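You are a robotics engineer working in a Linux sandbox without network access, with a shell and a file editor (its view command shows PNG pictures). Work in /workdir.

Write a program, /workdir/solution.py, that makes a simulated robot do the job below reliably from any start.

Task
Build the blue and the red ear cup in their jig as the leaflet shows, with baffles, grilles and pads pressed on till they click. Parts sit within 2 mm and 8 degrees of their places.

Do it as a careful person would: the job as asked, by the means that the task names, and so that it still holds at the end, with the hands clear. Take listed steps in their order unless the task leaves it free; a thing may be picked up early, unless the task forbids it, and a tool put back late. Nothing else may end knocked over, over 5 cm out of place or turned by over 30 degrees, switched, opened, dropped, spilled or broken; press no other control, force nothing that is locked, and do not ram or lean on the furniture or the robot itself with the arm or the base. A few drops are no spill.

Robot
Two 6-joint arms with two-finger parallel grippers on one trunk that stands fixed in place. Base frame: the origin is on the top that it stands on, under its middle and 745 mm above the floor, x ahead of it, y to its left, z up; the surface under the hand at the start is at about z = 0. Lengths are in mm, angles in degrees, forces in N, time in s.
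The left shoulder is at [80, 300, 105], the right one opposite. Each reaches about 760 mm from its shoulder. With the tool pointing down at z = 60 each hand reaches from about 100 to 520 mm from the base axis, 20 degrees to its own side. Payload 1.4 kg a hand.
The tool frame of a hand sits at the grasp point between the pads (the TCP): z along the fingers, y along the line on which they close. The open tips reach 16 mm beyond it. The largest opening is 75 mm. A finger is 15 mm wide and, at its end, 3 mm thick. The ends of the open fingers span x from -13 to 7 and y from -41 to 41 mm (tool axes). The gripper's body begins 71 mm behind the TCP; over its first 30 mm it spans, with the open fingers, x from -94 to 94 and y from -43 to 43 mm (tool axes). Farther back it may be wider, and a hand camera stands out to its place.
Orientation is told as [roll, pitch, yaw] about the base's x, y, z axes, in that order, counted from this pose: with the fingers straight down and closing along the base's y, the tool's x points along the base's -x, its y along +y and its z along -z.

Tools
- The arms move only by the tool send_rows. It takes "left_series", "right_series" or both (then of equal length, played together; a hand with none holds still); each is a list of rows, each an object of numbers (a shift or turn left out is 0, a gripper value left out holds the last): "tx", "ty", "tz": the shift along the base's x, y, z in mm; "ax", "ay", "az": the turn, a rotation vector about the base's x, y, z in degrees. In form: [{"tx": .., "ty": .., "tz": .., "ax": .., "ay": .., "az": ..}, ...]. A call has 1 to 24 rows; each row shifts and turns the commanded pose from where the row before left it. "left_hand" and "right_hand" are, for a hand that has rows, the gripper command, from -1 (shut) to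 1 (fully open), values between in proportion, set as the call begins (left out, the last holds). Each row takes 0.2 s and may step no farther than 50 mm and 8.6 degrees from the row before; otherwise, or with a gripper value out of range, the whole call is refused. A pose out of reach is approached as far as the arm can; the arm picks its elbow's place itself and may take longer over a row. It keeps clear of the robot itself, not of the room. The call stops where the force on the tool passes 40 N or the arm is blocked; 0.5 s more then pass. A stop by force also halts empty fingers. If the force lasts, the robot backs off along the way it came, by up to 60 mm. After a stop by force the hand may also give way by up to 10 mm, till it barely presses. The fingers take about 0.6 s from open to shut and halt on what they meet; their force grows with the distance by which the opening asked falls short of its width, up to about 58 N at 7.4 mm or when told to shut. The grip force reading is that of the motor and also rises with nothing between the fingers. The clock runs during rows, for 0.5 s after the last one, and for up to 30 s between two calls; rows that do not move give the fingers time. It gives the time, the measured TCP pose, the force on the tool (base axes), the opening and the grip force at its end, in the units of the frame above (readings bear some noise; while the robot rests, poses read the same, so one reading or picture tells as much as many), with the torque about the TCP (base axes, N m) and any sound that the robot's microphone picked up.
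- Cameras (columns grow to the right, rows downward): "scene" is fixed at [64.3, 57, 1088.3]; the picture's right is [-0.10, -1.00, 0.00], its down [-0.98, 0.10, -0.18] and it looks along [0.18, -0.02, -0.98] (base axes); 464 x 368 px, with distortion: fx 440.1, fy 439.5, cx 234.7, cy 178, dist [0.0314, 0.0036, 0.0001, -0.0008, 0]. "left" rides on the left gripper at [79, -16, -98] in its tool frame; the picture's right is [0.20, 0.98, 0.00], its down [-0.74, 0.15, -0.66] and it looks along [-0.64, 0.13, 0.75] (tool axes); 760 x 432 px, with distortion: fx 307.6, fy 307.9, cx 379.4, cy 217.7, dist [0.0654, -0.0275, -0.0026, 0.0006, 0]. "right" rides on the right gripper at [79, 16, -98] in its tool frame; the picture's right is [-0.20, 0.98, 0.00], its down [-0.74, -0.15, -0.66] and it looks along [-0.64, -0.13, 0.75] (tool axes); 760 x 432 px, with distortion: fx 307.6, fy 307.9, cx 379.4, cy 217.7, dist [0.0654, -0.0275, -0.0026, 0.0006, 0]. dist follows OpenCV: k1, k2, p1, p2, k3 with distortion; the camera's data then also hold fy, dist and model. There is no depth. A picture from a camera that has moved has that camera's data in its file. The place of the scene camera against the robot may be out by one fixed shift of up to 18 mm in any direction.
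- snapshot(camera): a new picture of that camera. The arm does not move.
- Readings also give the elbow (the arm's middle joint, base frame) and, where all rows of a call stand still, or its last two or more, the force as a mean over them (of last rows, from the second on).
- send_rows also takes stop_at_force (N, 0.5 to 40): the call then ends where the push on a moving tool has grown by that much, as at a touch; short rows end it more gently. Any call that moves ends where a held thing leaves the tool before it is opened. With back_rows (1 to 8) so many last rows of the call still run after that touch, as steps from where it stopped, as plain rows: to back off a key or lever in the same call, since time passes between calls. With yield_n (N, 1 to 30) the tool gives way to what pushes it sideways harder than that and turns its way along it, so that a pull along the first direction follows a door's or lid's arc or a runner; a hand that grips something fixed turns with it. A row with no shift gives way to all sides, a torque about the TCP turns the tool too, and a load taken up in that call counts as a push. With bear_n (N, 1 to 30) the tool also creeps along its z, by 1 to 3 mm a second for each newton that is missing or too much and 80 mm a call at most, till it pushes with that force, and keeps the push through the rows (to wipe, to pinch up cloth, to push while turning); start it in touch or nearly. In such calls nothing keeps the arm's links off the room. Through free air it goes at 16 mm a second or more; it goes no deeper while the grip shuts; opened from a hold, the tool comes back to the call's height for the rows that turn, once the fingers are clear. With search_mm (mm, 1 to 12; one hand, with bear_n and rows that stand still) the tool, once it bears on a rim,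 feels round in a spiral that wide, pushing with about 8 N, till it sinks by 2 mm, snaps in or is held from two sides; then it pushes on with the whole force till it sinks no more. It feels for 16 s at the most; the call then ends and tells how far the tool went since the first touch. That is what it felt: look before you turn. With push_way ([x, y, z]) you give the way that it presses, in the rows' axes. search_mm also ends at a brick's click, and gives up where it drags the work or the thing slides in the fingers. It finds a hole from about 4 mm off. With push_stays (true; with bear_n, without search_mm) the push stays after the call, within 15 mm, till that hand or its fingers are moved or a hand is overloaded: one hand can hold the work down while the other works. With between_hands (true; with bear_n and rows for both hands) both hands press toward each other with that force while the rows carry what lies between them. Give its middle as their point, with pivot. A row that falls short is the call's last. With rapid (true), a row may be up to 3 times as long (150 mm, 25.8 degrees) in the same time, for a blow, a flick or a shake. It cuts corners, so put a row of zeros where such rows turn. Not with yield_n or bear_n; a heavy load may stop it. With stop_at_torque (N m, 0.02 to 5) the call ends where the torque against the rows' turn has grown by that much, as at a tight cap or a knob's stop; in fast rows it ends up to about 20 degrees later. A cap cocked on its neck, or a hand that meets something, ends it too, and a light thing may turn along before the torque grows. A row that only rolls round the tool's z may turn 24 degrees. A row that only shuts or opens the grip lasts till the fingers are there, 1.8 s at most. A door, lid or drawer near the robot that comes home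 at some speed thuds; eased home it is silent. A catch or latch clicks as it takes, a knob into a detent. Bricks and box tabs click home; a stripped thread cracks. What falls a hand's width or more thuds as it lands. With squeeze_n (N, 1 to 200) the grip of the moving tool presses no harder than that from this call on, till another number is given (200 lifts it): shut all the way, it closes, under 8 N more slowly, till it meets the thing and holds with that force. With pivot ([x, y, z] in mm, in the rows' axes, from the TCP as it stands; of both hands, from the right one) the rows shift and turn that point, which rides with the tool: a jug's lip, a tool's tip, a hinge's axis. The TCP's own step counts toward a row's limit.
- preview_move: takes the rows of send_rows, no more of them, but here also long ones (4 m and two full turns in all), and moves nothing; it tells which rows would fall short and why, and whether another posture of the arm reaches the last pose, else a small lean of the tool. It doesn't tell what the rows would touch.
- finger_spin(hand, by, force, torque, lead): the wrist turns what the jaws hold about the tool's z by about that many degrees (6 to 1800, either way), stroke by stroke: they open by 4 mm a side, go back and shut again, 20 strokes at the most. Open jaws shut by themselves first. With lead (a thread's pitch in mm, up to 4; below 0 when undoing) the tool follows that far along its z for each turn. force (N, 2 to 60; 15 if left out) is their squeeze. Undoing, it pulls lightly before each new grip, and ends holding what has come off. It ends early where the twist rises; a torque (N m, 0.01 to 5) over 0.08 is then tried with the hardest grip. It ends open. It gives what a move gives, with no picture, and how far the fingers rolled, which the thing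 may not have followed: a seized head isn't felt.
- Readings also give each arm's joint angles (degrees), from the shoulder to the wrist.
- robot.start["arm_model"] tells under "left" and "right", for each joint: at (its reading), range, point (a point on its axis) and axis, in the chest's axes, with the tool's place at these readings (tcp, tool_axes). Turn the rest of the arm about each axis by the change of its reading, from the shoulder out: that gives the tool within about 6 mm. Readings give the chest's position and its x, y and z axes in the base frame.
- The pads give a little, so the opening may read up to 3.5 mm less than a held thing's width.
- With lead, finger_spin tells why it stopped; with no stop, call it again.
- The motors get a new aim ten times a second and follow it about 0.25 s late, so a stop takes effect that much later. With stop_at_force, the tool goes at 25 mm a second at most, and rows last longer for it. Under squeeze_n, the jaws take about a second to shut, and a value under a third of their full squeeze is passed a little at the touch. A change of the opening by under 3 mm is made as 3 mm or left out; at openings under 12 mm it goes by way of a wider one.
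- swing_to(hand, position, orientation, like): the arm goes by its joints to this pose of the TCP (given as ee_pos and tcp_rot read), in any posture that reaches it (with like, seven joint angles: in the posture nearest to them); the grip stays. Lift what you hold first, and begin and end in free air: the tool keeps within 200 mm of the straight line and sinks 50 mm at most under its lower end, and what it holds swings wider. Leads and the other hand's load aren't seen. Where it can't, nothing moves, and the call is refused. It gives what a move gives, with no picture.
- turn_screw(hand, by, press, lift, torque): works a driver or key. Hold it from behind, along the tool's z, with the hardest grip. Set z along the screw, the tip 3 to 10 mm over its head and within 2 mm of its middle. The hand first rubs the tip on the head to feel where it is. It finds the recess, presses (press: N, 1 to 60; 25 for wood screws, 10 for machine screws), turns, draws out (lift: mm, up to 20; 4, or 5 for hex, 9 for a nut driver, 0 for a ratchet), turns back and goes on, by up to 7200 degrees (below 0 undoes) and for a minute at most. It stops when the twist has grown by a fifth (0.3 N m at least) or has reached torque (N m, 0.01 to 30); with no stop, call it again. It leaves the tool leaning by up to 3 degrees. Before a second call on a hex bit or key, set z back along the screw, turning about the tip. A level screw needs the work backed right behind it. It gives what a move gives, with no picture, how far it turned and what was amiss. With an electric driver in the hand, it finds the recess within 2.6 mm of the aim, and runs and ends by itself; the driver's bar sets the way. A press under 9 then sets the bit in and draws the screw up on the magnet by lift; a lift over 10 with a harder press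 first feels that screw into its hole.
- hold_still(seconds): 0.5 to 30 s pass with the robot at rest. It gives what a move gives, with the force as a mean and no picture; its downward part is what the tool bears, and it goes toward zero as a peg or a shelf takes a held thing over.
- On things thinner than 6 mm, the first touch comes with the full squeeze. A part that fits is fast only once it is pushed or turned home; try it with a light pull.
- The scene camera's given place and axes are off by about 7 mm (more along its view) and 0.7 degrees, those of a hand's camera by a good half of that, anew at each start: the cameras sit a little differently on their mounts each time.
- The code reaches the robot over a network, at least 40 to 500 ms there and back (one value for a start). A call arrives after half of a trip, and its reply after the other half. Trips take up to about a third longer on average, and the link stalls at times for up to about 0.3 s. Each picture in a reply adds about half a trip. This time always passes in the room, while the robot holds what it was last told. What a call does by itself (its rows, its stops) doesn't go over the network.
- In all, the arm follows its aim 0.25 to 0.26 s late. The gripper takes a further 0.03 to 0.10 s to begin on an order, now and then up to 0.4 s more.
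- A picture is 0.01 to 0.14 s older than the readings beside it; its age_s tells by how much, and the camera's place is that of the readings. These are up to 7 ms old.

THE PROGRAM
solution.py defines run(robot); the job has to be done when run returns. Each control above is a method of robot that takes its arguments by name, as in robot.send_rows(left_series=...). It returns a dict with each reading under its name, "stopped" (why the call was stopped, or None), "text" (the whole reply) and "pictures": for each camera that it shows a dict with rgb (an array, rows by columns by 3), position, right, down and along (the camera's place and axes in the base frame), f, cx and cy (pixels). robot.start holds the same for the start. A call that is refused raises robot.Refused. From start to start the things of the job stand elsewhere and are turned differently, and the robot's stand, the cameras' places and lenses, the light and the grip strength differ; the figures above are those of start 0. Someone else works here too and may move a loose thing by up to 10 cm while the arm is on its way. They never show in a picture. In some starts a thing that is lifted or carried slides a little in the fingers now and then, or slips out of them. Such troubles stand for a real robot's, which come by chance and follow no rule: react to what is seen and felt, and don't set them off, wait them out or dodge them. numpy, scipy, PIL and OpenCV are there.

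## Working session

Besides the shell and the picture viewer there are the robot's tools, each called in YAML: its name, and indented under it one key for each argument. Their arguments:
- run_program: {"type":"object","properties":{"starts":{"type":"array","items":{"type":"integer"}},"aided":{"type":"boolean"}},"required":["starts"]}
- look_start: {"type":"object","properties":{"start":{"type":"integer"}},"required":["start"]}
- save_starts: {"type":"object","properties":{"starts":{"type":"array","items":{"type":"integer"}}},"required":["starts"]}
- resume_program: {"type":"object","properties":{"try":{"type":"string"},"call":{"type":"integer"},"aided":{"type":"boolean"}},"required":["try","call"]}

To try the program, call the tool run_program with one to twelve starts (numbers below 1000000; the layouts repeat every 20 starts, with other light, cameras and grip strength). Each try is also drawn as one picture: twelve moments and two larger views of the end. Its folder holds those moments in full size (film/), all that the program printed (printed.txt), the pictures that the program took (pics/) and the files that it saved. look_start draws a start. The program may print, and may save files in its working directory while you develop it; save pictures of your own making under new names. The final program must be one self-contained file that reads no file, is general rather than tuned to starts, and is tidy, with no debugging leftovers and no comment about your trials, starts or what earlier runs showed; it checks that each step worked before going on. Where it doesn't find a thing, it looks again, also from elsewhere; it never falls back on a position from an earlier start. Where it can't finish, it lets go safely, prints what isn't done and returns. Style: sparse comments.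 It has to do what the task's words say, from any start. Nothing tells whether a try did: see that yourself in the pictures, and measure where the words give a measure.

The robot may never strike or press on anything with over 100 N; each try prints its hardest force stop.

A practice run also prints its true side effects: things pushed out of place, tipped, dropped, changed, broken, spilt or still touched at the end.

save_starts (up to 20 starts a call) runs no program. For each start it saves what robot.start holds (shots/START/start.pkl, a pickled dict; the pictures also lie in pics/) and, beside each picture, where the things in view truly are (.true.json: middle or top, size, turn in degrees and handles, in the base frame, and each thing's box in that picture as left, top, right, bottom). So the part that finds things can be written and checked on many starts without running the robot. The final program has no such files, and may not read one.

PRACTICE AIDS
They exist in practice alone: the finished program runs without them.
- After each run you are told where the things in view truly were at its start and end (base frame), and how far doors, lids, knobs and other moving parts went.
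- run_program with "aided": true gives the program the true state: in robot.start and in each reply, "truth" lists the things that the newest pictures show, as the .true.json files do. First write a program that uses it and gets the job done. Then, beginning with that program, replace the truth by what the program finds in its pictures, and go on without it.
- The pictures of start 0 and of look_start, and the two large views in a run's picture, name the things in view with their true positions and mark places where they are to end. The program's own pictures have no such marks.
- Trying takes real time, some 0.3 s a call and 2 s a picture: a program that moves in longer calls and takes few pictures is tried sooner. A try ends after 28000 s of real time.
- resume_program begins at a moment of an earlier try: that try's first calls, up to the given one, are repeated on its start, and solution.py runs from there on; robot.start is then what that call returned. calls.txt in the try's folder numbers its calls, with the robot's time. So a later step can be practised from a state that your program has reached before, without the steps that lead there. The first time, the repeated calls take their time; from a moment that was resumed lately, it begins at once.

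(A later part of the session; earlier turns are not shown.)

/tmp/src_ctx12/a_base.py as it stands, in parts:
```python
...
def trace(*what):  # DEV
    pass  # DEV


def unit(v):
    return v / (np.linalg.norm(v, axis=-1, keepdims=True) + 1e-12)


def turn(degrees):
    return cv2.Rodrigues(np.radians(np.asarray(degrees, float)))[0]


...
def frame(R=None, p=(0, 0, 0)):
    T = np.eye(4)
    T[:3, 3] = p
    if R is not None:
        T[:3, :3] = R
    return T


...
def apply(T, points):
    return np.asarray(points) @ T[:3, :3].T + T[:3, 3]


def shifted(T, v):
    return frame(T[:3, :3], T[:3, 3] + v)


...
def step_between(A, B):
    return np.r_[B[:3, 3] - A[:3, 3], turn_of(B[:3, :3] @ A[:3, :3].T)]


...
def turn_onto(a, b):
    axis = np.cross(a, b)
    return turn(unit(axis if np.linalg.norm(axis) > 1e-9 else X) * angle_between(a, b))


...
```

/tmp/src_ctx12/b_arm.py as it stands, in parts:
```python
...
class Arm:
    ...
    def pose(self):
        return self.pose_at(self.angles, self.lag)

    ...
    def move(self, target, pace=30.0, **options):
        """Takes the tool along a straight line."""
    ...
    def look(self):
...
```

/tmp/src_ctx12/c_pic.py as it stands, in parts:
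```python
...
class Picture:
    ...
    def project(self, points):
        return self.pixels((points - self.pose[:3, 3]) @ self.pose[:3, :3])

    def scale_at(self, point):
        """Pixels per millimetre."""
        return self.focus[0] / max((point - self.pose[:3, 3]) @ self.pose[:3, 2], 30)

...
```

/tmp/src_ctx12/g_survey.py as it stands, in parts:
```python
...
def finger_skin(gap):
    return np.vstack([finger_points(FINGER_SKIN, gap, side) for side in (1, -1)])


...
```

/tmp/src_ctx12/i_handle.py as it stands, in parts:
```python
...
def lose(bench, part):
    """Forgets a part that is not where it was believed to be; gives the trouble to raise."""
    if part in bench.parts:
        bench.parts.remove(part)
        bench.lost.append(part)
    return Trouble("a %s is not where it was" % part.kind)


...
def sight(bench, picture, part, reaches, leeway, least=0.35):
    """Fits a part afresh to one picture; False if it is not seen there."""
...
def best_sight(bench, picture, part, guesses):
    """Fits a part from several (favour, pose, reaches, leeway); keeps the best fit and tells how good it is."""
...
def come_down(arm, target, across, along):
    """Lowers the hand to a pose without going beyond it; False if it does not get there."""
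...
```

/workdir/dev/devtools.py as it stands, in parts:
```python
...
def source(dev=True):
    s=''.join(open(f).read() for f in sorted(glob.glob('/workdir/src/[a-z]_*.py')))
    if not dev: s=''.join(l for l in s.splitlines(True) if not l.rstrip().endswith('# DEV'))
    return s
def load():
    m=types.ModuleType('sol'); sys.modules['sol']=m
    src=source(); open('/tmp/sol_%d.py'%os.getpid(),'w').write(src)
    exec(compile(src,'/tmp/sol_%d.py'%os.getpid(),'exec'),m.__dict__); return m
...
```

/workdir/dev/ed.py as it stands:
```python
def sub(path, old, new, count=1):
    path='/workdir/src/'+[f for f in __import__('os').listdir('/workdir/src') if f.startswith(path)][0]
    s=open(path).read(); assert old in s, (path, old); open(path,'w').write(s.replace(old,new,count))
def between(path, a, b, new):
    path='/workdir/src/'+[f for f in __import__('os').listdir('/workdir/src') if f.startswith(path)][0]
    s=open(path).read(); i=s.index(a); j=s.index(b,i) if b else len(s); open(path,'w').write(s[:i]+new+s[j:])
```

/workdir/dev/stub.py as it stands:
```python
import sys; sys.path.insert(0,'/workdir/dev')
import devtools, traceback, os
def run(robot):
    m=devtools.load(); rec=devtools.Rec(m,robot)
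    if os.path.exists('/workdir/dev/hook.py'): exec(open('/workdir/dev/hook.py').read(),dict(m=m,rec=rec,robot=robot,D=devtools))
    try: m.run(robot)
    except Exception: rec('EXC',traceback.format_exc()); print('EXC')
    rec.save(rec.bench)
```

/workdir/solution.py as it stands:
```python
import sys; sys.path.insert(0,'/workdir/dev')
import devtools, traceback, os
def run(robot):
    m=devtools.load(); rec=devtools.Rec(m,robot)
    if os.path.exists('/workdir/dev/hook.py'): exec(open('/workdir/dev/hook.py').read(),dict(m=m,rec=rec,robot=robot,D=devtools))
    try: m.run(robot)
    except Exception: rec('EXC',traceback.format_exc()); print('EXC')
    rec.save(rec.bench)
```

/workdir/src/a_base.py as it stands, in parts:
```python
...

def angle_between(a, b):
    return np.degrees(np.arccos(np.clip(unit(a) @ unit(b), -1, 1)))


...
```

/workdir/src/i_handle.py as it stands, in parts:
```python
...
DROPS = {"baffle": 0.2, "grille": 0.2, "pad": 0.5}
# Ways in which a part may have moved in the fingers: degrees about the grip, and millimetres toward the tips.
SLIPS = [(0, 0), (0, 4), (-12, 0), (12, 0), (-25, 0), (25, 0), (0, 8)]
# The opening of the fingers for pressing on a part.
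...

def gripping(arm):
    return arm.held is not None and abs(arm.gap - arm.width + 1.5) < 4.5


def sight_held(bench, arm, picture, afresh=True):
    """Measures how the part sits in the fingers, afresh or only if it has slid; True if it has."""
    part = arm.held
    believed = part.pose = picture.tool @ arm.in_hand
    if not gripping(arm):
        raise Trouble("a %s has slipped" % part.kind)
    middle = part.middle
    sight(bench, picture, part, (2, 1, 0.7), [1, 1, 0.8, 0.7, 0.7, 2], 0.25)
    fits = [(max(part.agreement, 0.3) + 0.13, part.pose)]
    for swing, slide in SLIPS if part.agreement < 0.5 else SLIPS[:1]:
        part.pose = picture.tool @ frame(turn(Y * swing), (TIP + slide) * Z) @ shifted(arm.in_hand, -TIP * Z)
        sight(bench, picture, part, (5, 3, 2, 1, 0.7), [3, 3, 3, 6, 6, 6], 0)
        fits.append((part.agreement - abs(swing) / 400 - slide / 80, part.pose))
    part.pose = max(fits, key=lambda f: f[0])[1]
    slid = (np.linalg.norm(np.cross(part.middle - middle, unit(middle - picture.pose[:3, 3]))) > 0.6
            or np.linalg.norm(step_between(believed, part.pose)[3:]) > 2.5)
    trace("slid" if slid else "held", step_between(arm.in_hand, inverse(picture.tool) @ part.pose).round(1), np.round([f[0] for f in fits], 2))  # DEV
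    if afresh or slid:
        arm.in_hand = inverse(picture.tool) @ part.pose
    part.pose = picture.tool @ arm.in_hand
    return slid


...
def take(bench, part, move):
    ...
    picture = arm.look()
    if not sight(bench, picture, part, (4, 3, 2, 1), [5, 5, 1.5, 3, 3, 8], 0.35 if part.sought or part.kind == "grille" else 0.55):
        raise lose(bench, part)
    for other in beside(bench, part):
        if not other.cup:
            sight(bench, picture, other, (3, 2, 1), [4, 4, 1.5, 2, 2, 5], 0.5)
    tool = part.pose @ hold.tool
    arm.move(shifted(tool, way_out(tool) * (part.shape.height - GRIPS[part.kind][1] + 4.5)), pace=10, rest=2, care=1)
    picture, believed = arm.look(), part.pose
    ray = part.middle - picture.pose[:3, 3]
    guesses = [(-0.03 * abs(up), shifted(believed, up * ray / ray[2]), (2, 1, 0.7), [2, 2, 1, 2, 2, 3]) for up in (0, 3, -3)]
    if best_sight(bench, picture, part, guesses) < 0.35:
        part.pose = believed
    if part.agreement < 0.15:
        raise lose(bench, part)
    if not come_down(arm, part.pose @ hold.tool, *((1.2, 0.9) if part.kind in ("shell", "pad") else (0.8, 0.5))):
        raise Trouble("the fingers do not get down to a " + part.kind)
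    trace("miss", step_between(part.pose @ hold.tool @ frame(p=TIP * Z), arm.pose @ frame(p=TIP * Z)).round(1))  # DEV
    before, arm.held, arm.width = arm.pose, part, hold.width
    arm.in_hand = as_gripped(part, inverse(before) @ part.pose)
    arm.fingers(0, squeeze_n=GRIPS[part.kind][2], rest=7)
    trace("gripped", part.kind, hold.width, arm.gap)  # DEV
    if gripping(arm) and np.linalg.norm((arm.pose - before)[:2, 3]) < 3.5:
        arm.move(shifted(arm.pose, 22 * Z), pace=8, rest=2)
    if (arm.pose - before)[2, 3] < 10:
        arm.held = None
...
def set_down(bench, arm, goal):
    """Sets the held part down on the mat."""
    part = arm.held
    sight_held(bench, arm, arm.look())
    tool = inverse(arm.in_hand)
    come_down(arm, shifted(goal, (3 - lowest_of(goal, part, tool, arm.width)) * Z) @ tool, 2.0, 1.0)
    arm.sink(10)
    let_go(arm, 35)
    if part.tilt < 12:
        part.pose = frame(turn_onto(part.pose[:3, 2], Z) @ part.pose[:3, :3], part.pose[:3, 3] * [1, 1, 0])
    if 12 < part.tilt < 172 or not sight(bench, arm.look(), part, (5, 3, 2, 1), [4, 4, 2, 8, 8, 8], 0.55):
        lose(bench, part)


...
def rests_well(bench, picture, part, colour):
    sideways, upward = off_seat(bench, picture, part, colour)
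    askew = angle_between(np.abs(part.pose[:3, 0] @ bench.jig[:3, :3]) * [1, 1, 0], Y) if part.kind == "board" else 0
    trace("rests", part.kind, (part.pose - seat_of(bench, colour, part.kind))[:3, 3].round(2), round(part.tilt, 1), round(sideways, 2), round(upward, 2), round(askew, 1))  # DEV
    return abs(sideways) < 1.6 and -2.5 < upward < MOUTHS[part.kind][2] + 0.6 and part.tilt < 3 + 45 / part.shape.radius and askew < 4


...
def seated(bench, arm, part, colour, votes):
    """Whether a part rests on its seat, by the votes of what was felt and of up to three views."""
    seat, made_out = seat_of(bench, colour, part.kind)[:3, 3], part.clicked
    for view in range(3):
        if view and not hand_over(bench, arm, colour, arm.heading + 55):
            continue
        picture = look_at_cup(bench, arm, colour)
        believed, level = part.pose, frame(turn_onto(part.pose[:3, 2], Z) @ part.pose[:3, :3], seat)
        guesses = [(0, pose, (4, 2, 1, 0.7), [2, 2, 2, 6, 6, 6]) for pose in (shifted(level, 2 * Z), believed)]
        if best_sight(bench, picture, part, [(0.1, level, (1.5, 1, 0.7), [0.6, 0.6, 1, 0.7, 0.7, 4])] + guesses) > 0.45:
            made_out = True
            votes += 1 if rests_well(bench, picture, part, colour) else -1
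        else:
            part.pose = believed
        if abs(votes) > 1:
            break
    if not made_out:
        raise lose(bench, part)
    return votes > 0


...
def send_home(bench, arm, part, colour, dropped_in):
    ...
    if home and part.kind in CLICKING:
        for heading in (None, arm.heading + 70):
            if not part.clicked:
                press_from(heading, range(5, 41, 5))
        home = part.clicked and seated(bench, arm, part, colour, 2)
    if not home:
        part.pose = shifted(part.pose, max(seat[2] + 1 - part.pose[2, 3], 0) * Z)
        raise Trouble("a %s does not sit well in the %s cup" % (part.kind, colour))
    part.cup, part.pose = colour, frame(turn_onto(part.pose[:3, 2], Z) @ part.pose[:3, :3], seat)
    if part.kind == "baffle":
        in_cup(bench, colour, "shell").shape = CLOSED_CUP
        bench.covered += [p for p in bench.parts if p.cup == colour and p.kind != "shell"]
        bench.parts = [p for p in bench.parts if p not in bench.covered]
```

```bash
cd /workdir; PYTHONPATH=dev python - <<'E'
from ed import *
sub('i','''# Ways in which a part may have moved in the fingers: degrees about the grip, and millimetres toward the tips.
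SLIPS = [(0, 0), (0, 4), (-12, 0), (12, 0), (-25, 0), (25, 0), (0, 8)]''','''# Ways in which a part may have moved in the fingers: degrees about the grip, millimetres toward the tips and the camera.
SLIPS = [(0, 0, 0), (0, 4, 0), (-12, 0, 0), (12, 0, 0), (-25, 0, 0), (25, 0, 0), (0, 8, 0), (0, 0, 6), (0, 0, -6)]''')
sub('i','''    middle = part.middle
    sight(bench, picture, part, (2, 1, 0.7), [1, 1, 0.8, 0.7, 0.7, 2], 0.25)''','''    middle, ray = part.middle, unit(part.middle - picture.pose[:3, 3])
    sight(bench, picture, part, (2, 1, 0.7), [1, 1, 0.8, 0.7, 0.7, 2], 0.25)''')
sub('i','''    for swing, slide in SLIPS if part.agreement < 0.5 else SLIPS[:1]:
        part.pose = picture.tool @ frame(turn(Y * swing), (TIP + slide) * Z) @ shifted(arm.in_hand, -TIP * Z)''','''    for swing, slide, nearer in SLIPS if part.agreement < 0.6 else SLIPS[:1]:
        part.pose = shifted(picture.tool, -nearer * ray) @ frame(turn(Y * swing), (TIP + slide) * Z) @ shifted(arm.in_hand, -TIP * Z)''')
sub('i','''abs(swing) / 400 - slide / 80, part.pose))''','''abs(swing) / 400 - (slide + abs(nearer)) / 80, part.pose))''')
sub('i','''np.cross(part.middle - middle, unit(middle - picture.pose[:3, 3]))) > 0.6
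            or np.linalg.norm(step_between(believed, part.pose)[3:]) > 2.5)''','''np.cross(part.middle - middle, ray)) > 0.6 or abs((part.middle - middle) @ ray) > 4
            or np.linalg.norm(step_between(believed, part.pose)[3:]) > 2.5)''')
sub('i','''    picture, believed = arm.look(), part.pose
    ray = part.middle - picture.pose[:3, 3]
    guesses = [(-0.03 * abs(up), shifted(believed, up * ray / ray[2]), (2, 1, 0.7), [2, 2, 1, 2, 2, 3]) for up in (0, 3, -3)]
    if best_sight(bench, picture, part, guesses) < 0.35:
        part.pose = believed
    if part.agreement < 0.15:
        raise lose(bench, part)
    if not come_down(arm, part.pose @ hold.tool, *((1.2, 0.9) if part.kind in ("shell", "pad") else (0.8, 0.5))):''','''    sight_closely(bench, arm.look(), part)
    tool = part.pose @ hold.tool
    tips = apply(tool, finger_skin(move.opening))
    tool = shifted(tool, np.clip(1.2 - np.min(tips[:, 2] - bench.ground.at(bench.ground.level, tips)), 0, 2.5) * Z)
    if not come_down(arm, tool, *((1.2, 0.9) if part.kind in ("shell", "pad") else (0.8, 0.5))):''')
sub('i','''def gripping(arm):''','''def sight_closely(bench, picture, part):
    """Fits a part just before it is gripped; it may lie level after all, or nearer or farther than believed."""
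    believed, ray = part.pose, part.middle - picture.pose[:3, 3]
    poses = [(up, believed) for up in (0, 3, -3)]
    if 3 < part.tilt < 20:
        poses += [(up, levelled(believed)) for up in (0, 3, -3, 6)]
    guesses = [(-0.03 * abs(up), shifted(pose, up * ray / ray[2]), (2, 1, 0.7), [2, 2, 1, 2, 2, 3]) for up, pose in poses]
    if best_sight(bench, picture, part, guesses) < 0.35:
        part.pose = believed
    if part.agreement < 0.15:
        raise lose(bench, part)


def gripping(arm):''')
sub('a','''def angle_between(a, b):''','''def levelled(T, place=None):
    return frame(turn_onto(T[:3, 2], Z) @ T[:3, :3], T[:3, 3] if place is None else place)


def angle_between(a, b):''')
sub('i','''part.pose = frame(turn_onto(part.pose[:3, 2], Z) @ part.pose[:3, :3], part.pose[:3, 3] * [1, 1, 0])''','''part.pose = levelled(part.pose, part.pose[:3, 3] * [1, 1, 0])''')
sub('i','''believed, level = part.pose, frame(turn_onto(part.pose[:3, 2], Z) @ part.pose[:3, :3], seat)''','''believed, level = part.pose, levelled(part.pose, seat)''')
sub('i','''part.cup, part.pose = colour, frame(turn_onto(part.pose[:3, 2], Z) @ part.pose[:3, :3], seat)''','''part.cup, part.pose = colour, levelled(part.pose, seat)''')
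sub('i','and askew < 4','and askew < 3')
sub('i','''trace("miss", step_between(part.pose @ hold.tool @ frame(p=TIP * Z)''','''trace("miss", step_between(tool @ frame(p=TIP * Z)''')
E
grep -n "turn_onto(part.pose" src/*.py; cat dev/fin.py
```

```text
"""true final state of the parts in each cup, and the first picture at which a seated lens or board was upset"""
import sys,glob,os,pickle; sys.path.insert(0,'/workdir/dev')
import devtools as D, numpy as np
m=D.load()
Z=dict(shell=20,lens=13.5,board=21,baffle=33,driver=36,grille=41,pad=46)
for pat in sys.argv[1:]:
  for run in sorted(glob.glob(f'/workdir/runs/{pat}*')):
    if not os.path.exists(run+'/data.pkl'): continue
    d=pickle.load(open(run+'/data.pkl','rb')); b=d['bench']
    if not d['truths'] or not d['truths'][-1]: continue
    out=[]
    for c in ('blue','red'):
        seat=m.seat_of(b,c,'shell')[:3,3]; last={}; ok={}; upset={}
        for i,T in enumerate(d['truths']):
            here={D.KIND[t['name']]:t for t in T if t['name'] in D.KIND and np.hypot(*(t['centre']-seat)[:2])<12 and abs(t['centre'][2]-Z[D.KIND[t['name']]])<6}
            for k,t in here.items():
                if 'shell' not in here: continue
                off=np.array(t['centre'])-np.r_[here['shell']['centre'][:2],Z[k]]
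                good=np.hypot(*off[:2])<1.6 and abs(off[2])<1.1 and t['tilt']<4 and (k!='board' or abs(abs(t['yaw'])-90)<6)
                last[k]=(good,off,t['tilt'],t['yaw'],i)
                if ok.get(k) and not good and k in('lens','board') and 'baffle' in here: upset.setdefault(k,i)
                ok[k]=ok.get(k) or good
        out.append(c+': '+' '.join((k[:2] if k!='board' else f"bo{v[3]:.0f}")+('' if v[0] else f'!{v[1]}t{v[2]}y{v[3]}') for k,v in sorted(last.items(),key=lambda kv:list(Z).index(kv[0])))+(f' upset {upset}' if upset else ''))
    print(os.path.basename(run),' | '.join(out))
```

run_program:
  starts: [112,96,98,99]
  aided: true

```text
start 112: the program ran to its end; ended at 1298 s after 1088 calls; force stops 0; side effects: none; picture: runs/043_start112/film.png
truly, at the start (base frame, mm): cup shell middle [538.0, 175.0, 12.0], turned -63.0 degrees; lamp lens middle [432.0, -164.0, 5.0], turned 166.0 degrees; round lamp board middle [388.0, -62.0, 7.0], turned -103.0 degrees; speaker driver middle [438.0, 312.0, 6.0], turned 163.0 degrees; cup shell middle [351.0, -376.0, 18.0], turned 8.0 degrees; lamp lens middle [416.0, -240.0, 5.0], turned 29.0 degrees; round lamp board middle [384.0, -182.0, 7.0], turned 80.0 degrees; speaker driver middle [288.0, -133.0, 14.0], turned 18.0 degrees; baffle ring middle [399.0, 210.0, 18.0], turned -90.0 degrees; speaker grille middle [340.0, 127.0, 10.0], turned -125.0 degrees; ear pad middle [209.0, 197.0, 8.0], turned -157.0 degrees; baffle ring middle [399.0, -480.0, 18.0], turned -90.0 degrees; speaker grille middle [317.0, -485.0, 16.0], turned -90.0 degrees; ear pad middle [507.0, -405.0, 8.0], turned -63.0 degrees; small pad carton middle [657.0, 345.0, 50.0], turned -92.0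 degrees; leaflet middle [617.0, -96.0, 133.0], turned -88.0 degrees
truly, at the end (base frame, mm): cup shell middle [296.0, -83.0, 20.0], turned -135.0 degrees; cup shell middle [296.0, -187.0, 20.0], turned 50.0 degrees; baffle ring middle [296.0, -83.0, 33.0], turned -131.0 degrees; speaker grille middle [296.0, -83.0, 41.0], turned -156.0 degrees; ear pad middle [296.0, -83.0, 46.0], turned -126.0 degrees; baffle ring middle [296.0, -187.0, 33.0], turned -33.0 degrees; speaker grille middle [296.0, -187.0, 41.0], turned -18.0 degrees; ear pad middle [296.0, -187.0, 46.0], turned -21.0 degrees; small pad carton middle [657.0, 345.0, 50.0], turned -92.0 degrees
Trying again: the fingers caught on something by a shell
Trying again: a shell is not where it was
Trying again: a baffle is not where it was
Trying again: there is no clear way to a pad
Trying again: a pad is not where it was
Both cups are built.

start 96: the program ran to its end; ended at 1023 s after 853 calls; force stops 0; side effects: none; picture: runs/043_start96/film.png
truly, at the start (base frame, mm): cup shell middle [153.0, 186.0, 12.0], turned -116.0 degrees; lamp lens middle [388.0, -3.0, 5.0], turned -7.0 degrees; round lamp board middle [216.0, 315.0, 7.0], turned -156.0 degrees; speaker driver middle [545.0, 218.0, 6.0], turned 155.0 degrees; cup shell middle [152.0, -101.0, 12.0], turned -68.0 degrees; lamp lens middle [418.0, -52.0, 5.0], turned 146.0 degrees; round lamp board middle [430.0, -110.0, 7.0], turned -152.0 degrees; speaker driver middle [450.0, 17.0, 6.0], turned 106.0 degrees; baffle ring middle [398.0, 310.0, 18.0], turned -85.0 degrees; speaker grille middle [363.0, 207.0, 10.0], turned -79.0 degrees; ear pad middle [200.0, 91.0, 8.0], turned -48.0 degrees; baffle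 ring middle [399.0, -380.0, 18.0], turned -90.0 degrees; speaker grille middle [314.0, -287.0, 10.0], turned -84.0 degrees; ear pad middle [390.0, -232.0, 14.0], turned -166.0 degrees; small pad carton middle [657.0, 445.0, 50.0], turned -92.0 degrees; leaflet middle [614.0, -66.0, 133.0], turned -92.0 degrees
truly, at the end (base frame, mm): cup shell middle [296.0, 18.0, 20.0], turned 159.0 degrees; cup shell middle [297.0, -87.0, 20.0], turned -56.0 degrees; baffle ring middle [296.0, 18.0, 33.0], turned -135.0 degrees; speaker grille middle [296.0, 18.0, 41.0], turned -113.0 degrees; ear pad middle [296.0, 18.0, 46.0], turned -41.0 degrees; baffle ring middle [297.0, -87.0, 33.0], turned -34.0 degrees; speaker grille middle [297.0, -87.0, 41.0], turned -72.0 degrees; ear pad middle [297.0, -87.0, 46.0], turned -140.0 degrees; small pad carton middle [657.0, 445.0, 50.0], turned -92.0 degrees; small driver carton middle [657.0, -505.0, 50.0], turned -95.0 degrees
Both cups are built.

start 98: the program ran to its end; ended at 1525 s after 1077 calls; force stops 0; side effects: none; picture: runs/043_start98/film.png
truly, at the start (base frame, mm): cup shell middle [381.0, 180.0, 12.0], turned 100.0 degrees; lamp lens middle [176.0, 190.0, 5.0], turned -57.0 degrees; round lamp board middle [348.0, 59.0, 7.0], turned 7.0 degrees; speaker driver middle [202.0, 22.0, 14.0], turned -43.0 degrees; cup shell middle [405.0, -94.0, 16.0], turned -150.0 degrees; lamp lens middle [171.0, 109.0, 5.0], turned -4.0 degrees; round lamp board middle [429.0, -7.0, 7.0], turned -75.0 degrees; speaker driver middle [193.0, -87.0, 6.0], turned 124.0 degrees; baffle ring middle [349.0, 410.0, 18.0], turned -90.0 degrees; speaker grille middle [328.0, 323.0, 10.0], turned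 -61.0 degrees; ear pad middle [541.0, 317.0, 8.0], turned 38.0 degrees; baffle ring middle [348.0, -281.0, 18.0], turned -90.0 degrees; speaker grille middle [339.0, -195.0, 10.0], turned -122.0 degrees; ear pad middle [310.0, -21.0, 14.0], turned 83.0 degrees; small driver carton middle [607.0, -405.0, 50.0], turned -95.0 degrees; leaflet middle [583.0, 25.0, 133.0], turned -91.0 degrees
truly, at the end (base frame, mm): cup shell middle [246.0, 118.0, 20.0], turned 86.0 degrees; cup shell middle [247.0, 12.0, 20.0], turned -92.0 degrees; baffle ring middle [246.0, 118.0, 33.0], turned -153.0 degrees; speaker grille middle [246.0, 118.0, 41.0], turned -107.0 degrees; ear pad middle [246.0, 118.0, 46.0], turned -6.0 degrees; baffle ring middle [247.0, 12.0, 33.0], turned -29.0 degrees; speaker grille middle [247.0, 12.0, 41.0], turned -80.0 degrees; ear pad middle [247.0, 12.0, 46.0], turned 138.0 degrees; small driver carton middle [607.0, -405.0, 50.0], turned -95.0 degrees; small pad carton middle [607.0, 545.0, 50.0], turned -92.0 degrees
Both cups are built.

start 99: the program ran to its end; ended at 1360 s after 1077 calls; force stops 0; side effects: none; picture: runs/043_start99/film.png
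truly, at the start (base frame, mm): cup shell middle [356.0, 94.0, 17.0], turned -113.0 degrees; lamp lens middle [290.0, -80.0, 13.0], turned 35.0 degrees; round lamp board middle [181.0, 64.0, 7.0], turned 14.0 degrees; speaker driver middle [144.0, 217.0, 6.0], turned 0.0 degrees; cup shell middle [439.0, 34.0, 12.0], turned 93.0 degrees; lamp lens middle [447.0, -124.0, 5.0], turned -59.0 degrees; round lamp board middle [183.0, -75.0, 7.0], turned 84.0 degrees; speaker driver middle [151.0, -326.0, 6.0], turned 132.0 degrees; baffle ring middle [399.0, 310.0, 18.0], turned -90.0 degrees; speaker grille middle [317.0, 315.0, 16.0], turned -90.0 degrees; ear pad middle [330.0, 202.0, 14.0], turned -7.0 degrees; baffle ring middle [399.0, -380.0, 18.0], turned -90.0 degrees; speaker grille middle [324.0, -322.0, 12.0], turned -76.0 degrees; ear pad middle [322.0, -500.0, 8.0], turned 7.0 degrees; small pad carton middle [657.0, 445.0, 50.0], turned -92.0 degrees; leaflet middle [599.0, -18.0, 133.0], turned -91.0 degrees
truly, at the end (base frame, mm): cup shell middle [297.0, 18.0, 20.0], turned -118.0 degrees; cup shell middle [297.0, -88.0, 20.0], turned 71.0 degrees; baffle ring middle [297.0, 18.0, 33.0], turned -138.0 degrees; speaker grille middle [297.0, 18.0, 41.0], turned -147.0 degrees; ear pad middle [297.0, 18.0, 46.0], turned -41.0 degrees; baffle ring middle [297.0, -88.0, 33.0], turned -33.0 degrees; speaker grille middle [297.0, -88.0, 41.0], turned -52.0 degrees; ear pad middle [297.0, -88.0, 46.0], turned 94.0 degrees; small pad carton middle [657.0, 445.0, 50.0], turned -92.0 degrees; small driver carton middle [657.0, -505.0, 50.0], turned -95.0 degrees
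Both cups are built.
```

```bash
cd /workdir; python dev/fin.py 043; grep -n "TROUBLE" runs/043*/log.txt; cat dev/lg.py
```

```text
043_start112 blue: sh le bo-89 ba dr gr pa | red: sh le bo89 ba dr gr pa
043_start96 blue: sh le bo-89 ba dr gr pa | red: sh le bo-91 ba dr gr pa
043_start98 blue: sh le bo90 ba dr gr pa | red: sh le bo-90 ba dr gr pa
043_start99 blue: sh le bo91 ba dr gr pa | red: sh le bo89 ba dr gr pa
runs/043_start112/log.txt:316:[220] TROUBLE the fingers caught on something by a shell
runs/043_start112/log.txt:326:[240] TROUBLE a shell is not where it was
runs/043_start112/log.txt:1150:[621] TROUBLE a baffle is not where it was
runs/043_start112/log.txt:1870:[1002] TROUBLE there is no clear way to a pad
runs/043_start112/log.txt:2013:[1085] TROUBLE a pad is not where it was
"""lg.py RUN [-a] [-k PATTERN] [-f FROM] [-n LINES]: the log after the survey"""
import sys,glob,re,argparse
ap=argparse.ArgumentParser(); ap.add_argument('run'); ap.add_argument('-a',action='store_true'); ap.add_argument('-k'); ap.add_argument('-x'); ap.add_argument('-f',default=r'\] plan'); ap.add_argument('-n',type=int,default=150); ap.add_argument('-w',type=int,default=170); ap.add_argument('-b',type=int,default=0)
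o=ap.parse_args()
L=open(sorted(glob.glob(f'/workdir/runs/*{o.run}'))[-1]+'/log.txt').read().split('\n')
L=[re.sub(r' +',' ',l).replace('[ ','[') if l.startswith('[') else l for l in L]
i=next(i for i,l in enumerate(L) if re.search(o.f,l)); n=0
for l in L[max(i-o.b,0):]:
    if l.startswith('  pic'): continue
    if o.k:
        if not re.search(o.k,l): continue
    elif not o.a and (re.match(r'    \d+s ',l) and "['" not in l and '["' not in l or re.search(r'\] (go|settle) ',l)): continue
    if o.x and re.search(o.x,l): continue
    l=re.sub(r'np\.(int64|float64)','',l); l=re.sub(r'(\.\d\d)\d+',r'\1',l); l=re.sub(r' +',' ',l).replace('[ ','[').replace(' ]',']'); l=re.sub(r'^\[\d+\] ','',l)
    print(l[:o.w]); n+=1
    if n>=o.n: break
```

```bash
cd /workdir; cat > dev/build.py <<'E'
import sys; sys.path.insert(0,'/workdir/dev')
import devtools,re
s=devtools.source(False)
s=re.sub(r'\n{4,}','\n\n\n',s).rstrip()+'\n'
open('/workdir/solution.py','w').write(s)
compile(s,'solution.py','exec'); print(len(s.splitlines()),'lines', 'trace' in s, 'DEV' in s)
E
python dev/build.py; python -m pyflakes solution.py 2>&1 | head; sed -n 255,335p runs/043_start112/log.txt | cut -c1-200
```

```text
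2252 lines False False
python3.13: No module named pyflakes
    194s r n2 tip [ 288.7 -129.1   12.7] F [-0.4 -0.7 -1.5] gap 54.5  
    195s r n2 tip [ 289.  -129.    12.6] F [-0.8 -1.1 -0.2] gap 54.5  
    196s r n2 tip [ 288.8 -129.3   11.2] F [ 1.5 -0.5 -0.4] gap 54.5  
[175] settle right 3 [ 0.15  0.05  0.42  0.53 -0.91 -0.74]
[175] miss [-0.1 -0.1 -0.4 -0.5  0.9  0.7]
    198s r n7 tip [ 288.8 -129.3   11.1] F [-1.  -2.3 -0.3] gap 38.9 {'squeeze_n': 30, 'right_hand': -1.0} 
[176] gripped driver 40 38.9
    199s r n5 tip [ 288.7 -129.5   31.4] F [ 1.5  0.1 -3.3] gap 38.9  
  pic 46 right
  sight driver pic 46 agr 0.99 at [ 289.1 -129.5   31.4] tilt 0.4 moved [0.5 0.2 0. ] TRUE [289.0, -133.0, 34.0] t0 y19.0
  sight driver pic 46 agr 0.99 at [ 289.2 -129.4   31.2] tilt 0.5 moved [ 0.6  0.3 -0.2] TRUE [289.0, -133.0, 34.0] t0 y19.0
[178] held [-0.4 -0.3  0.   0.1  0.1 -0. ] [1.12 0.99]
    203s r n14 tip [ 303.8 -488.8   49.8] F [-3.6  3.2 -2.3] gap 38.9  
    205s r n7 tip [ 208.4 -570.4   32.7] F [-1.3  1.9  2. ] gap 38.9  
[184] go right [ 212. -569.   51.] 34.44848769907632 19
  pic 47 right
  sight driver pic 47 agr 0.90 at [ 207.8 -570.7   32.8] tilt 0.3 moved [ 0.1 -0.1  0.3] TRUE [207.0, -568.0, 34.0] t1 y-104.0
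  sight driver pic 47 agr 0.89 at [ 207.8 -570.7   32.8] tilt 0.2 moved [ 0.1 -0.1  0.3] TRUE [207.0, -568.0, 34.0] t1 y-104.0
[184] held [-0.1  0.  -0.3  0.  -0.2 -0. ] [1.03 0.89]
    207s r n4 tip [ 209.6 -572.6   14. ] F [-1.   0.2  3.3] gap 38.9  
    208s r n2 tip [ 215.8 -567.6    8.2] F [ 1.4 -0.1 -1.5] gap 38.9  
    209s r n2 tip [ 210.1 -570.2    8.5] F [-0.6  0.2 -0.2] gap 38.9  
[188] settle right 2 [ 2.18  0.23  0.41  0.01 -0.2   0.27]
    210s r n3 tip [ 209.9 -570.     5.8] F [-1.6  2.8  0.9] gap 38.9  
[189] dipped 2.65 0.93
    211s r n3 tip [ 209.4 -569.6    4.3] F [-0.5  2.5  2.7] gap 38.9  
[190] dipped 1.54 1.34
    212s r n3 tip [ 209.2 -569.5    4.2] F [-2.2  5.1  4.5] gap 38.9  
[191] dipped 0.09 2.08
    214s r n3 tip [ 209.2 -569.5    4.1] F [-2.   4.3  3.7] gap 38.9  
[191] dipped 0.15 2.16
    215s r n2 tip [ 209.5 -569.4    4.1] F [-1.2 -0.3  0. ] gap 38.9  
    216s r n4 tip [ 209.6 -569.3    4.2] F [-0.4 -0.5 -0.2] gap 45.9 {'right_hand': 0.22666666666666657} 
    218s r n8 tip [ 210.7 -570.2   38.9] F [ 0.1  0.1 -3.8] gap 45.9  
  pic 48 right
  sight driver pic 48 agr 0.81 at [ 209.1 -568.2    5.3] tilt 0.3 moved [-0.1  1.3 -0.7] TRUE [208.0, -567.0, 6.0] t0 y-103.0
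step shell blue call 172
[201] plan shell blue [538. 174.  13.] 6.3 ('left', np.int64(60), 4)
    228s r n9 tip [ 232.2 -419.8  126.1] F [ 2.8 -2.9  2.6] gap 45.9  
[207] go right [ 232. -420.  140.] 12.531947284024866 7
    230s l n4 tip [244.5 338.7 122.2] F [-1.7  0.5 -2.2] gap 62.0 {'left_hand': 0.6533333333333333} 
[210] go left [537. 173.  67.] -2.901574481790007 None
[210] go left [537. 173.  59.] 0.9667253241357088 None
    233s l n4 tip [244.6 338.7 122.3] F [-0.4  0.6 -0.6] gap 70.0 {'left_hand': 0.8666666666666667} 
    237s l n14 tip [539.4 170.5  31.2] F [-7.7  2.5 -1.1] gap 70.0 {'left_hand': 0.8666666666666667} 
[213] go left [537. 173.  51.] 3.9913949781902716 12
  pic 49 left
  sight shell pic 49 agr 0.95 at [540.4 172.5  14.5] tilt 0.3 moved [ 2.9 -1.   1.9] TRUE [538.0, 175.0, 12.0] t0 y-63.0
    238s l n3 tip [560.6 167.   36.1] F [-12.4   0.9  -4.2] gap 70.0  
  pic 50 left
  sight shell pic 50 agr 0.95 at [540.2 172.2  15. ] tilt 0.4 moved [-0.3 -0.2  0.5] TRUE [538.0, 175.0, 12.0] t0 y-63.0
  sight shell pic 50 agr 0.95 at [540.1 171.9  15.6] tilt 0.3 moved [ 0.   1.3 -1.9] TRUE [538.0, 175.0, 12.0] t0 y-63.0
  sight shell pic 50 agr 0.90 at [540.5 172.8  14. ] tilt 0.6 moved [-0.3 -1.5  2.5] TRUE [538.0, 175.0, 12.0] t0 y-63.0
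    240s l n5 tip [537.1 173.4   8.4] F [12.  -2.4  1.3] gap 70.0  
    241s l n2 tip [538.  173.4   9.5] F [10.3 -2.6  0.5] gap 70.0  
    242s l n2 tip [540.3 173.3  13.4] F [-6.4  0.9 -1.5] gap 70.0  
[218] settle left 2 [ 0.11 -0.6  -0.08 -0.24 -0.1  -0.19]
[218] miss [-0.1  0.6  0.1  0.2  0.1  0.2]
    244s l n7 tip [536.7 174.1   7. ] F [6.4 0.  0.7] gap 34.3 {'squeeze_n': 20, 'left_hand': -1.0} 
[219] gripped shell 56 34.3
    245s l n4 tip [535.9 174.2   5.3] F [-3.5  0.4 -0.7] gap 70.3 {'left_hand': 0.8666666666666667} 
[220] TROUBLE the fingers caught on something by a shell
    248s l n9 tip [548.3 170.5  55.7] F [ 6.9 -1.7 -0.7] gap 70.3  
step shell blue call 191
[227] plan shell blue [540. 172.  15.] 14.3 ('left', np.int64(315), 34)
[235] plan aside shell [540. 172.  15.] ('left', np.int64(315), 34, array([150.,   1.,   3.]))
    262s l n14 tip [524.7 175.2 130.9] F [ 8.9 -2.7  2.8] gap 70.3 {'left_hand': 0.8666666666666667} 
    264s l n9 tip [541.2 172.8  58. ] F [ 2.5 -0.2  2.8] gap 70.3 {'left_hand': 0.8666666666666667} 
[239] go left [536. 176.  70.] 50.754430209360514 21
  pic 51 left
  sight shell pic 51 agr 0.08 at [539.9 169.5  15.4] tilt 0.8 moved [-0.1 -3.   0.4] TRUE [520.0, 191.0, 12.0] t0 y-64.0
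[240] TROUBLE a shell is not where it was
step shell blue call 199
    267s l n7 tip [450.6 198.9 135.5] F [ 1.5  0.  -2.7] gap 30.4 {'left_hand': -1.0} 
[241] go left [447. 197. 150.] 22.668362097152823 5
  pic 52 left
    269s l n7 tip [452.1 196.5 115.5] F [ 7.6 -2.1  3.1] gap 0.0 {'left_hand': -1.0} 
[242] go left [447. 197. 130.] 28.540320004803007 5
  pic 53 left
    272s l n11 tip [451.8 194.9 114.8] F [0.5 0.  2.1] gap 0.0 {'left_hand': -1.0} 
[244] go left [447. 197. 130.] 28.403449938501318 9
```

run_program:
  starts: [100]
  aided: false

```text
start 100: the program ran to its end; ended at 1360 s after 868 calls; force stops 0; side effects: none; picture: runs/044_start100/film.png
truly, at the start (base frame, mm): cup shell middle [413.0, 142.0, 18.0], turned -28.0 degrees; lamp lens middle [306.0, -36.0, 13.0], turned -8.0 degrees; round lamp board middle [463.0, 285.0, 7.0], turned 18.0 degrees; speaker driver middle [220.0, 249.0, 6.0], turned 97.0 degrees; cup shell middle [524.0, -395.0, 12.0], turned 29.0 degrees; lamp lens middle [448.0, -256.0, 8.0], turned 19.0 degrees; round lamp board middle [423.0, -203.0, 13.0], turned -57.0 degrees; speaker driver middle [431.0, -46.0, 6.0], turned -120.0 degrees; baffle ring middle [399.0, 310.0, 18.0], turned -90.0 degrees; speaker grille middle [328.0, 250.0, 11.0], turned -102.0 degrees; ear pad middle [445.0, 28.0, 8.0], turned -92.0 degrees; baffle ring middle [399.0, -380.0, 18.0], turned -90.0 degrees; speaker grille middle [373.0, -276.0, 10.0], turned -75.0 degrees; ear pad middle [420.0, -128.0, 8.0], turned 64.0 degrees; small pad carton middle [657.0, 445.0, 50.0], turned -92.0 degrees; small driver carton middle [657.0, -505.0, 50.0], turned -95.0 degrees
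truly, at the end (base frame, mm): cup shell middle [296.0, 18.0, 20.0], turned -45.0 degrees; cup shell middle [296.0, -87.0, 20.0], turned 88.0 degrees; baffle ring middle [296.0, 18.0, 33.0], turned -141.0 degrees; speaker grille middle [296.0, 18.0, 41.0], turned -125.0 degrees; ear pad middle [296.0, 18.0, 46.0], turned -143.0 degrees; baffle ring middle [296.0, -87.0, 33.0], turned -34.0 degrees; speaker grille middle [296.0, -87.0, 41.0], turned -34.0 degrees; ear pad middle [296.0, -87.0, 46.0], turned 76.0 degrees; small pad carton middle [657.0, 445.0, 50.0], turned -92.0 degrees; small driver carton middle [657.0, -505.0, 50.0], turned -95.0 degrees
Both cups are built.
```

View /workdir/runs/044_start100/film.png

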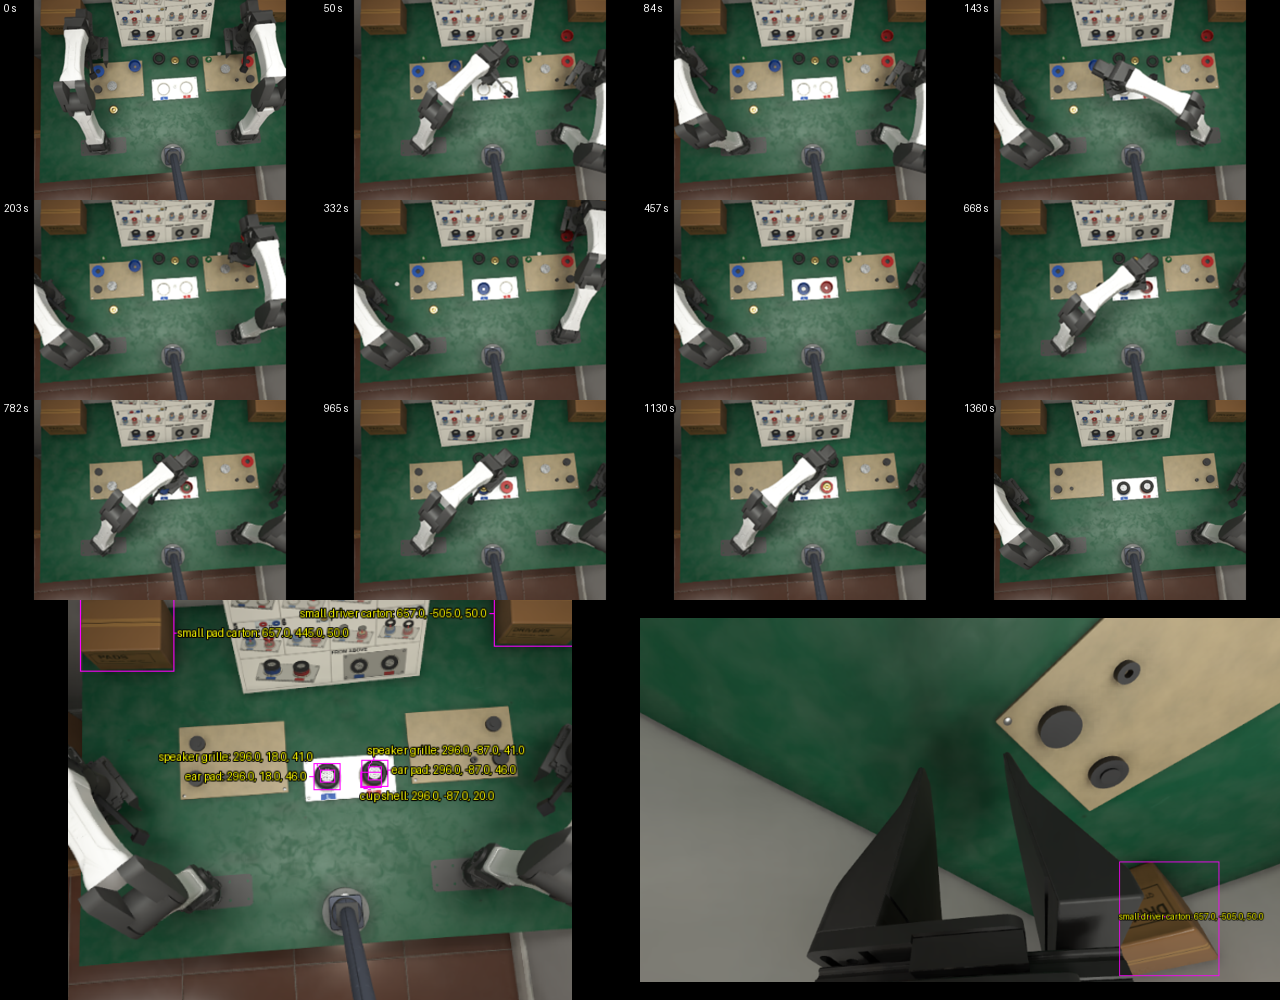

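```bash
cd /workdir; cp solution.py /tmp/solution_v1.py; cp solution.py dev/solution_v1.py; ls runs/044_start100; du -sh runs; df -h /workdir | tail -1
```

```text
calls.txt
film
film.png
pics
printed.txt
solution.py
23G	runs
/dev/vda        252G   27G   55G  33% /
```

```bash
cd /workdir; ls pics lib dev | head -120; ls start0/pics
```

```text
dev:
__pycache__
aimerr.py
bias.py
boardfit.py
build.py
cam.py
devtools.py
dips.py
ed.py
errfit.py
ev.py
fin.py
fingfit.py
heldfit.py
ins.py
jig_006_start0.pkl
jig_006_start4.pkl
jigba.py
jigerr.py
jigfit.pkl
jolt.py
jolt2.py
kin.py
lash.py
lash2.py
leads.py
leads2.py
lensfit.py
lg.py
libfit.py
marks.py
mkpics.py
mksurv.py
rawlib.py
refit.py
shapefit.py
slips.py
solution_v1.py
stiff.py
stub.py
t1.py
t10.py
t11.py
t12.py
t13.py
t14.py
t15.py
t16.py
t17.py
t18.py
t19.py
t2.py
t20.py
t3.py
t4.py
t5.py
t6.py
t7.py
t8.py
t9.py
taps.py
tr.py
yaw.py
z.py
zp.py

lib:
baffle_020_start21.pkl
baffle_020_start22.pkl
baffle_025_start41.pkl
baffle_025_start42.pkl
baffle_026_start45.pkl
baffle_026_start46.pkl
baffle_026_start47.pkl
baffle_026_start48.pkl
board_020_start21.pkl
board_020_start22.pkl
board_025_start41.pkl
board_025_start42.pkl
board_026_start45.pkl
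board_026_start46.pkl
board_026_start47.pkl
board_026_start48.pkl
driver_020_start21.pkl
driver_020_start22.pkl
driver_025_start41.pkl
driver_025_start42.pkl
driver_026_start45.pkl
driver_026_start46.pkl
driver_026_start47.pkl
driver_026_start48.pkl
grille_020_start21.pkl
grille_020_start22.pkl
grille_025_start41.pkl
grille_025_start42.pkl
grille_026_start45.pkl
grille_026_start46.pkl
grille_026_start47.pkl
grille_026_start48.pkl
lens_020_start21.pkl
lens_020_start22.pkl
lens_025_start41.pkl
lens_025_start42.pkl
lens_026_start45.pkl
lens_026_start46.pkl
lens_026_start47.pkl
lens_026_start48.pkl
pad_020_start21.pkl
pad_020_start22.pkl
pad_025_start41.pkl
pad_025_start42.pkl
pad_026_start45.pkl
pad_026_start46.pkl
pad_026_start47.pkl
pad_026_start48.pkl
shell_020_start21.pkl
shell_020_start22.pkl
shell_025_start41.pkl
shell_025_start42.pkl
000_left.json
000_left.png
000_right.json
000_right.png
000_scene.json
000_scene.png
```

```bash
cd /workdir; cat > dev/leaf.py <<'E'
import sys,pickle,glob; sys.path.insert(0,'/workdir/dev')
import devtools as D, numpy as np, cv2
m=D.load()
best=[]
for run in sys.argv[1:]:
    d=pickle.load(open(f'/workdir/runs/{run}/data.pkl','rb'))
    L=[t for T in d['truths'] for t in T or [] if t['name']=='leaflet']
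    c=np.array(L[0]['centre']); 
    for p in d['pics'][:50]:
        q=p.project(c+np.array([[0,y,z] for y in(-150,150) for z in(-100,100)])); ok=((q>0)&(q<[760,432])).all(1).mean()
        best.append((ok*p.scale_at(c),run,p.index,p.raw))
best.sort(key=lambda b:-b[0]); print([b[:3] for b in best[:4]])
cv2.imwrite('/tmp/v.png',np.vstack([cv2.resize(b[3][:300],None,fx=2,fy=2,interpolation=cv2.INTER_CUBIC) for b in best[:2]])[...,::-1])
E
python dev/leaf.py 043_start96 043_start98 043_start99; ls /tmp/*leaf* 2>/dev/null; ls runs | head -20
```

```text
[(np.float64(1.6680121306852527), '043_start96', 43), (np.float64(0.772814131845961), '043_start96', 22), (np.float64(0.7175491992184456), '043_start98', 40), (np.float64(0.7151770236444747), '043_start99', 29)]
010_start4
011_start0
012_start21
012_start22
012_start23
012_start26
012_start35
012_start38
013_start21
014_start21
015_start21
016_start21
017_start21
018_start21
018_start22
019_start22
020_start21
020_start22
021_start22
022_start22
```

View /tmp/v.png

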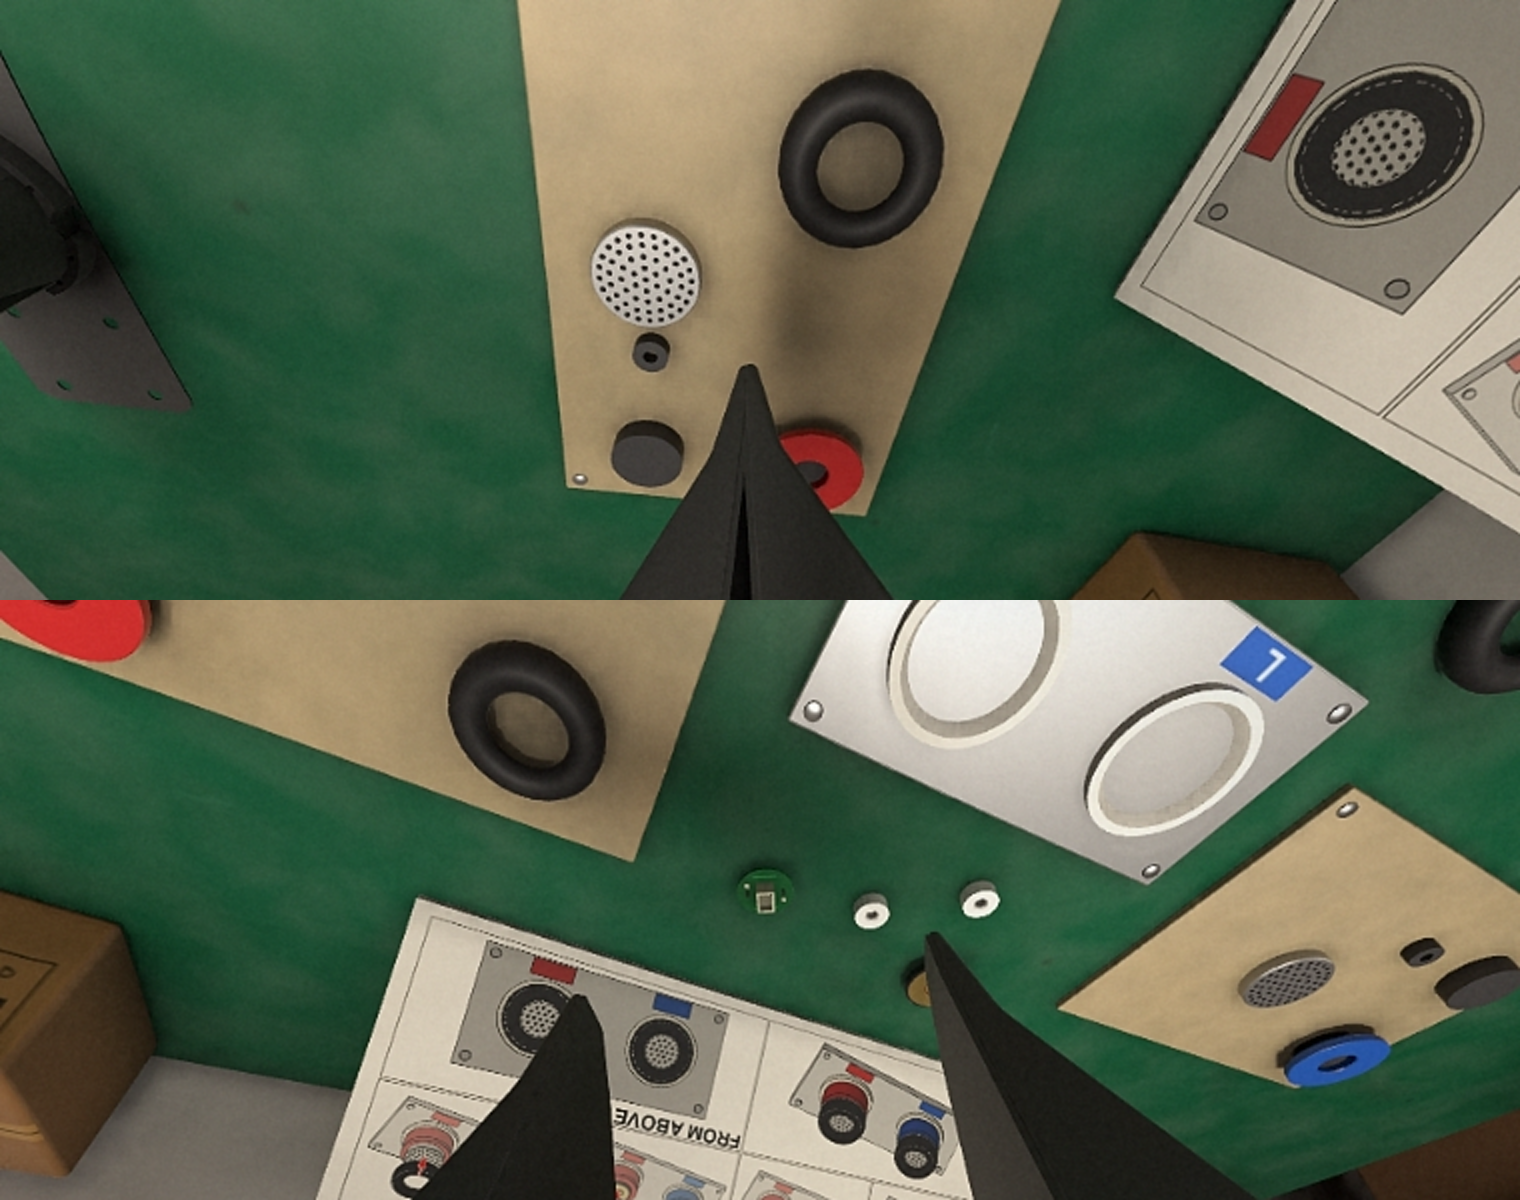

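```bash
cd /workdir; cp dev/stub.py solution.py; rm -rf runs/01* runs/02*; df -h /workdir | tail -1
```

```text
/dev/vda        252G   19G   63G  24% /
```

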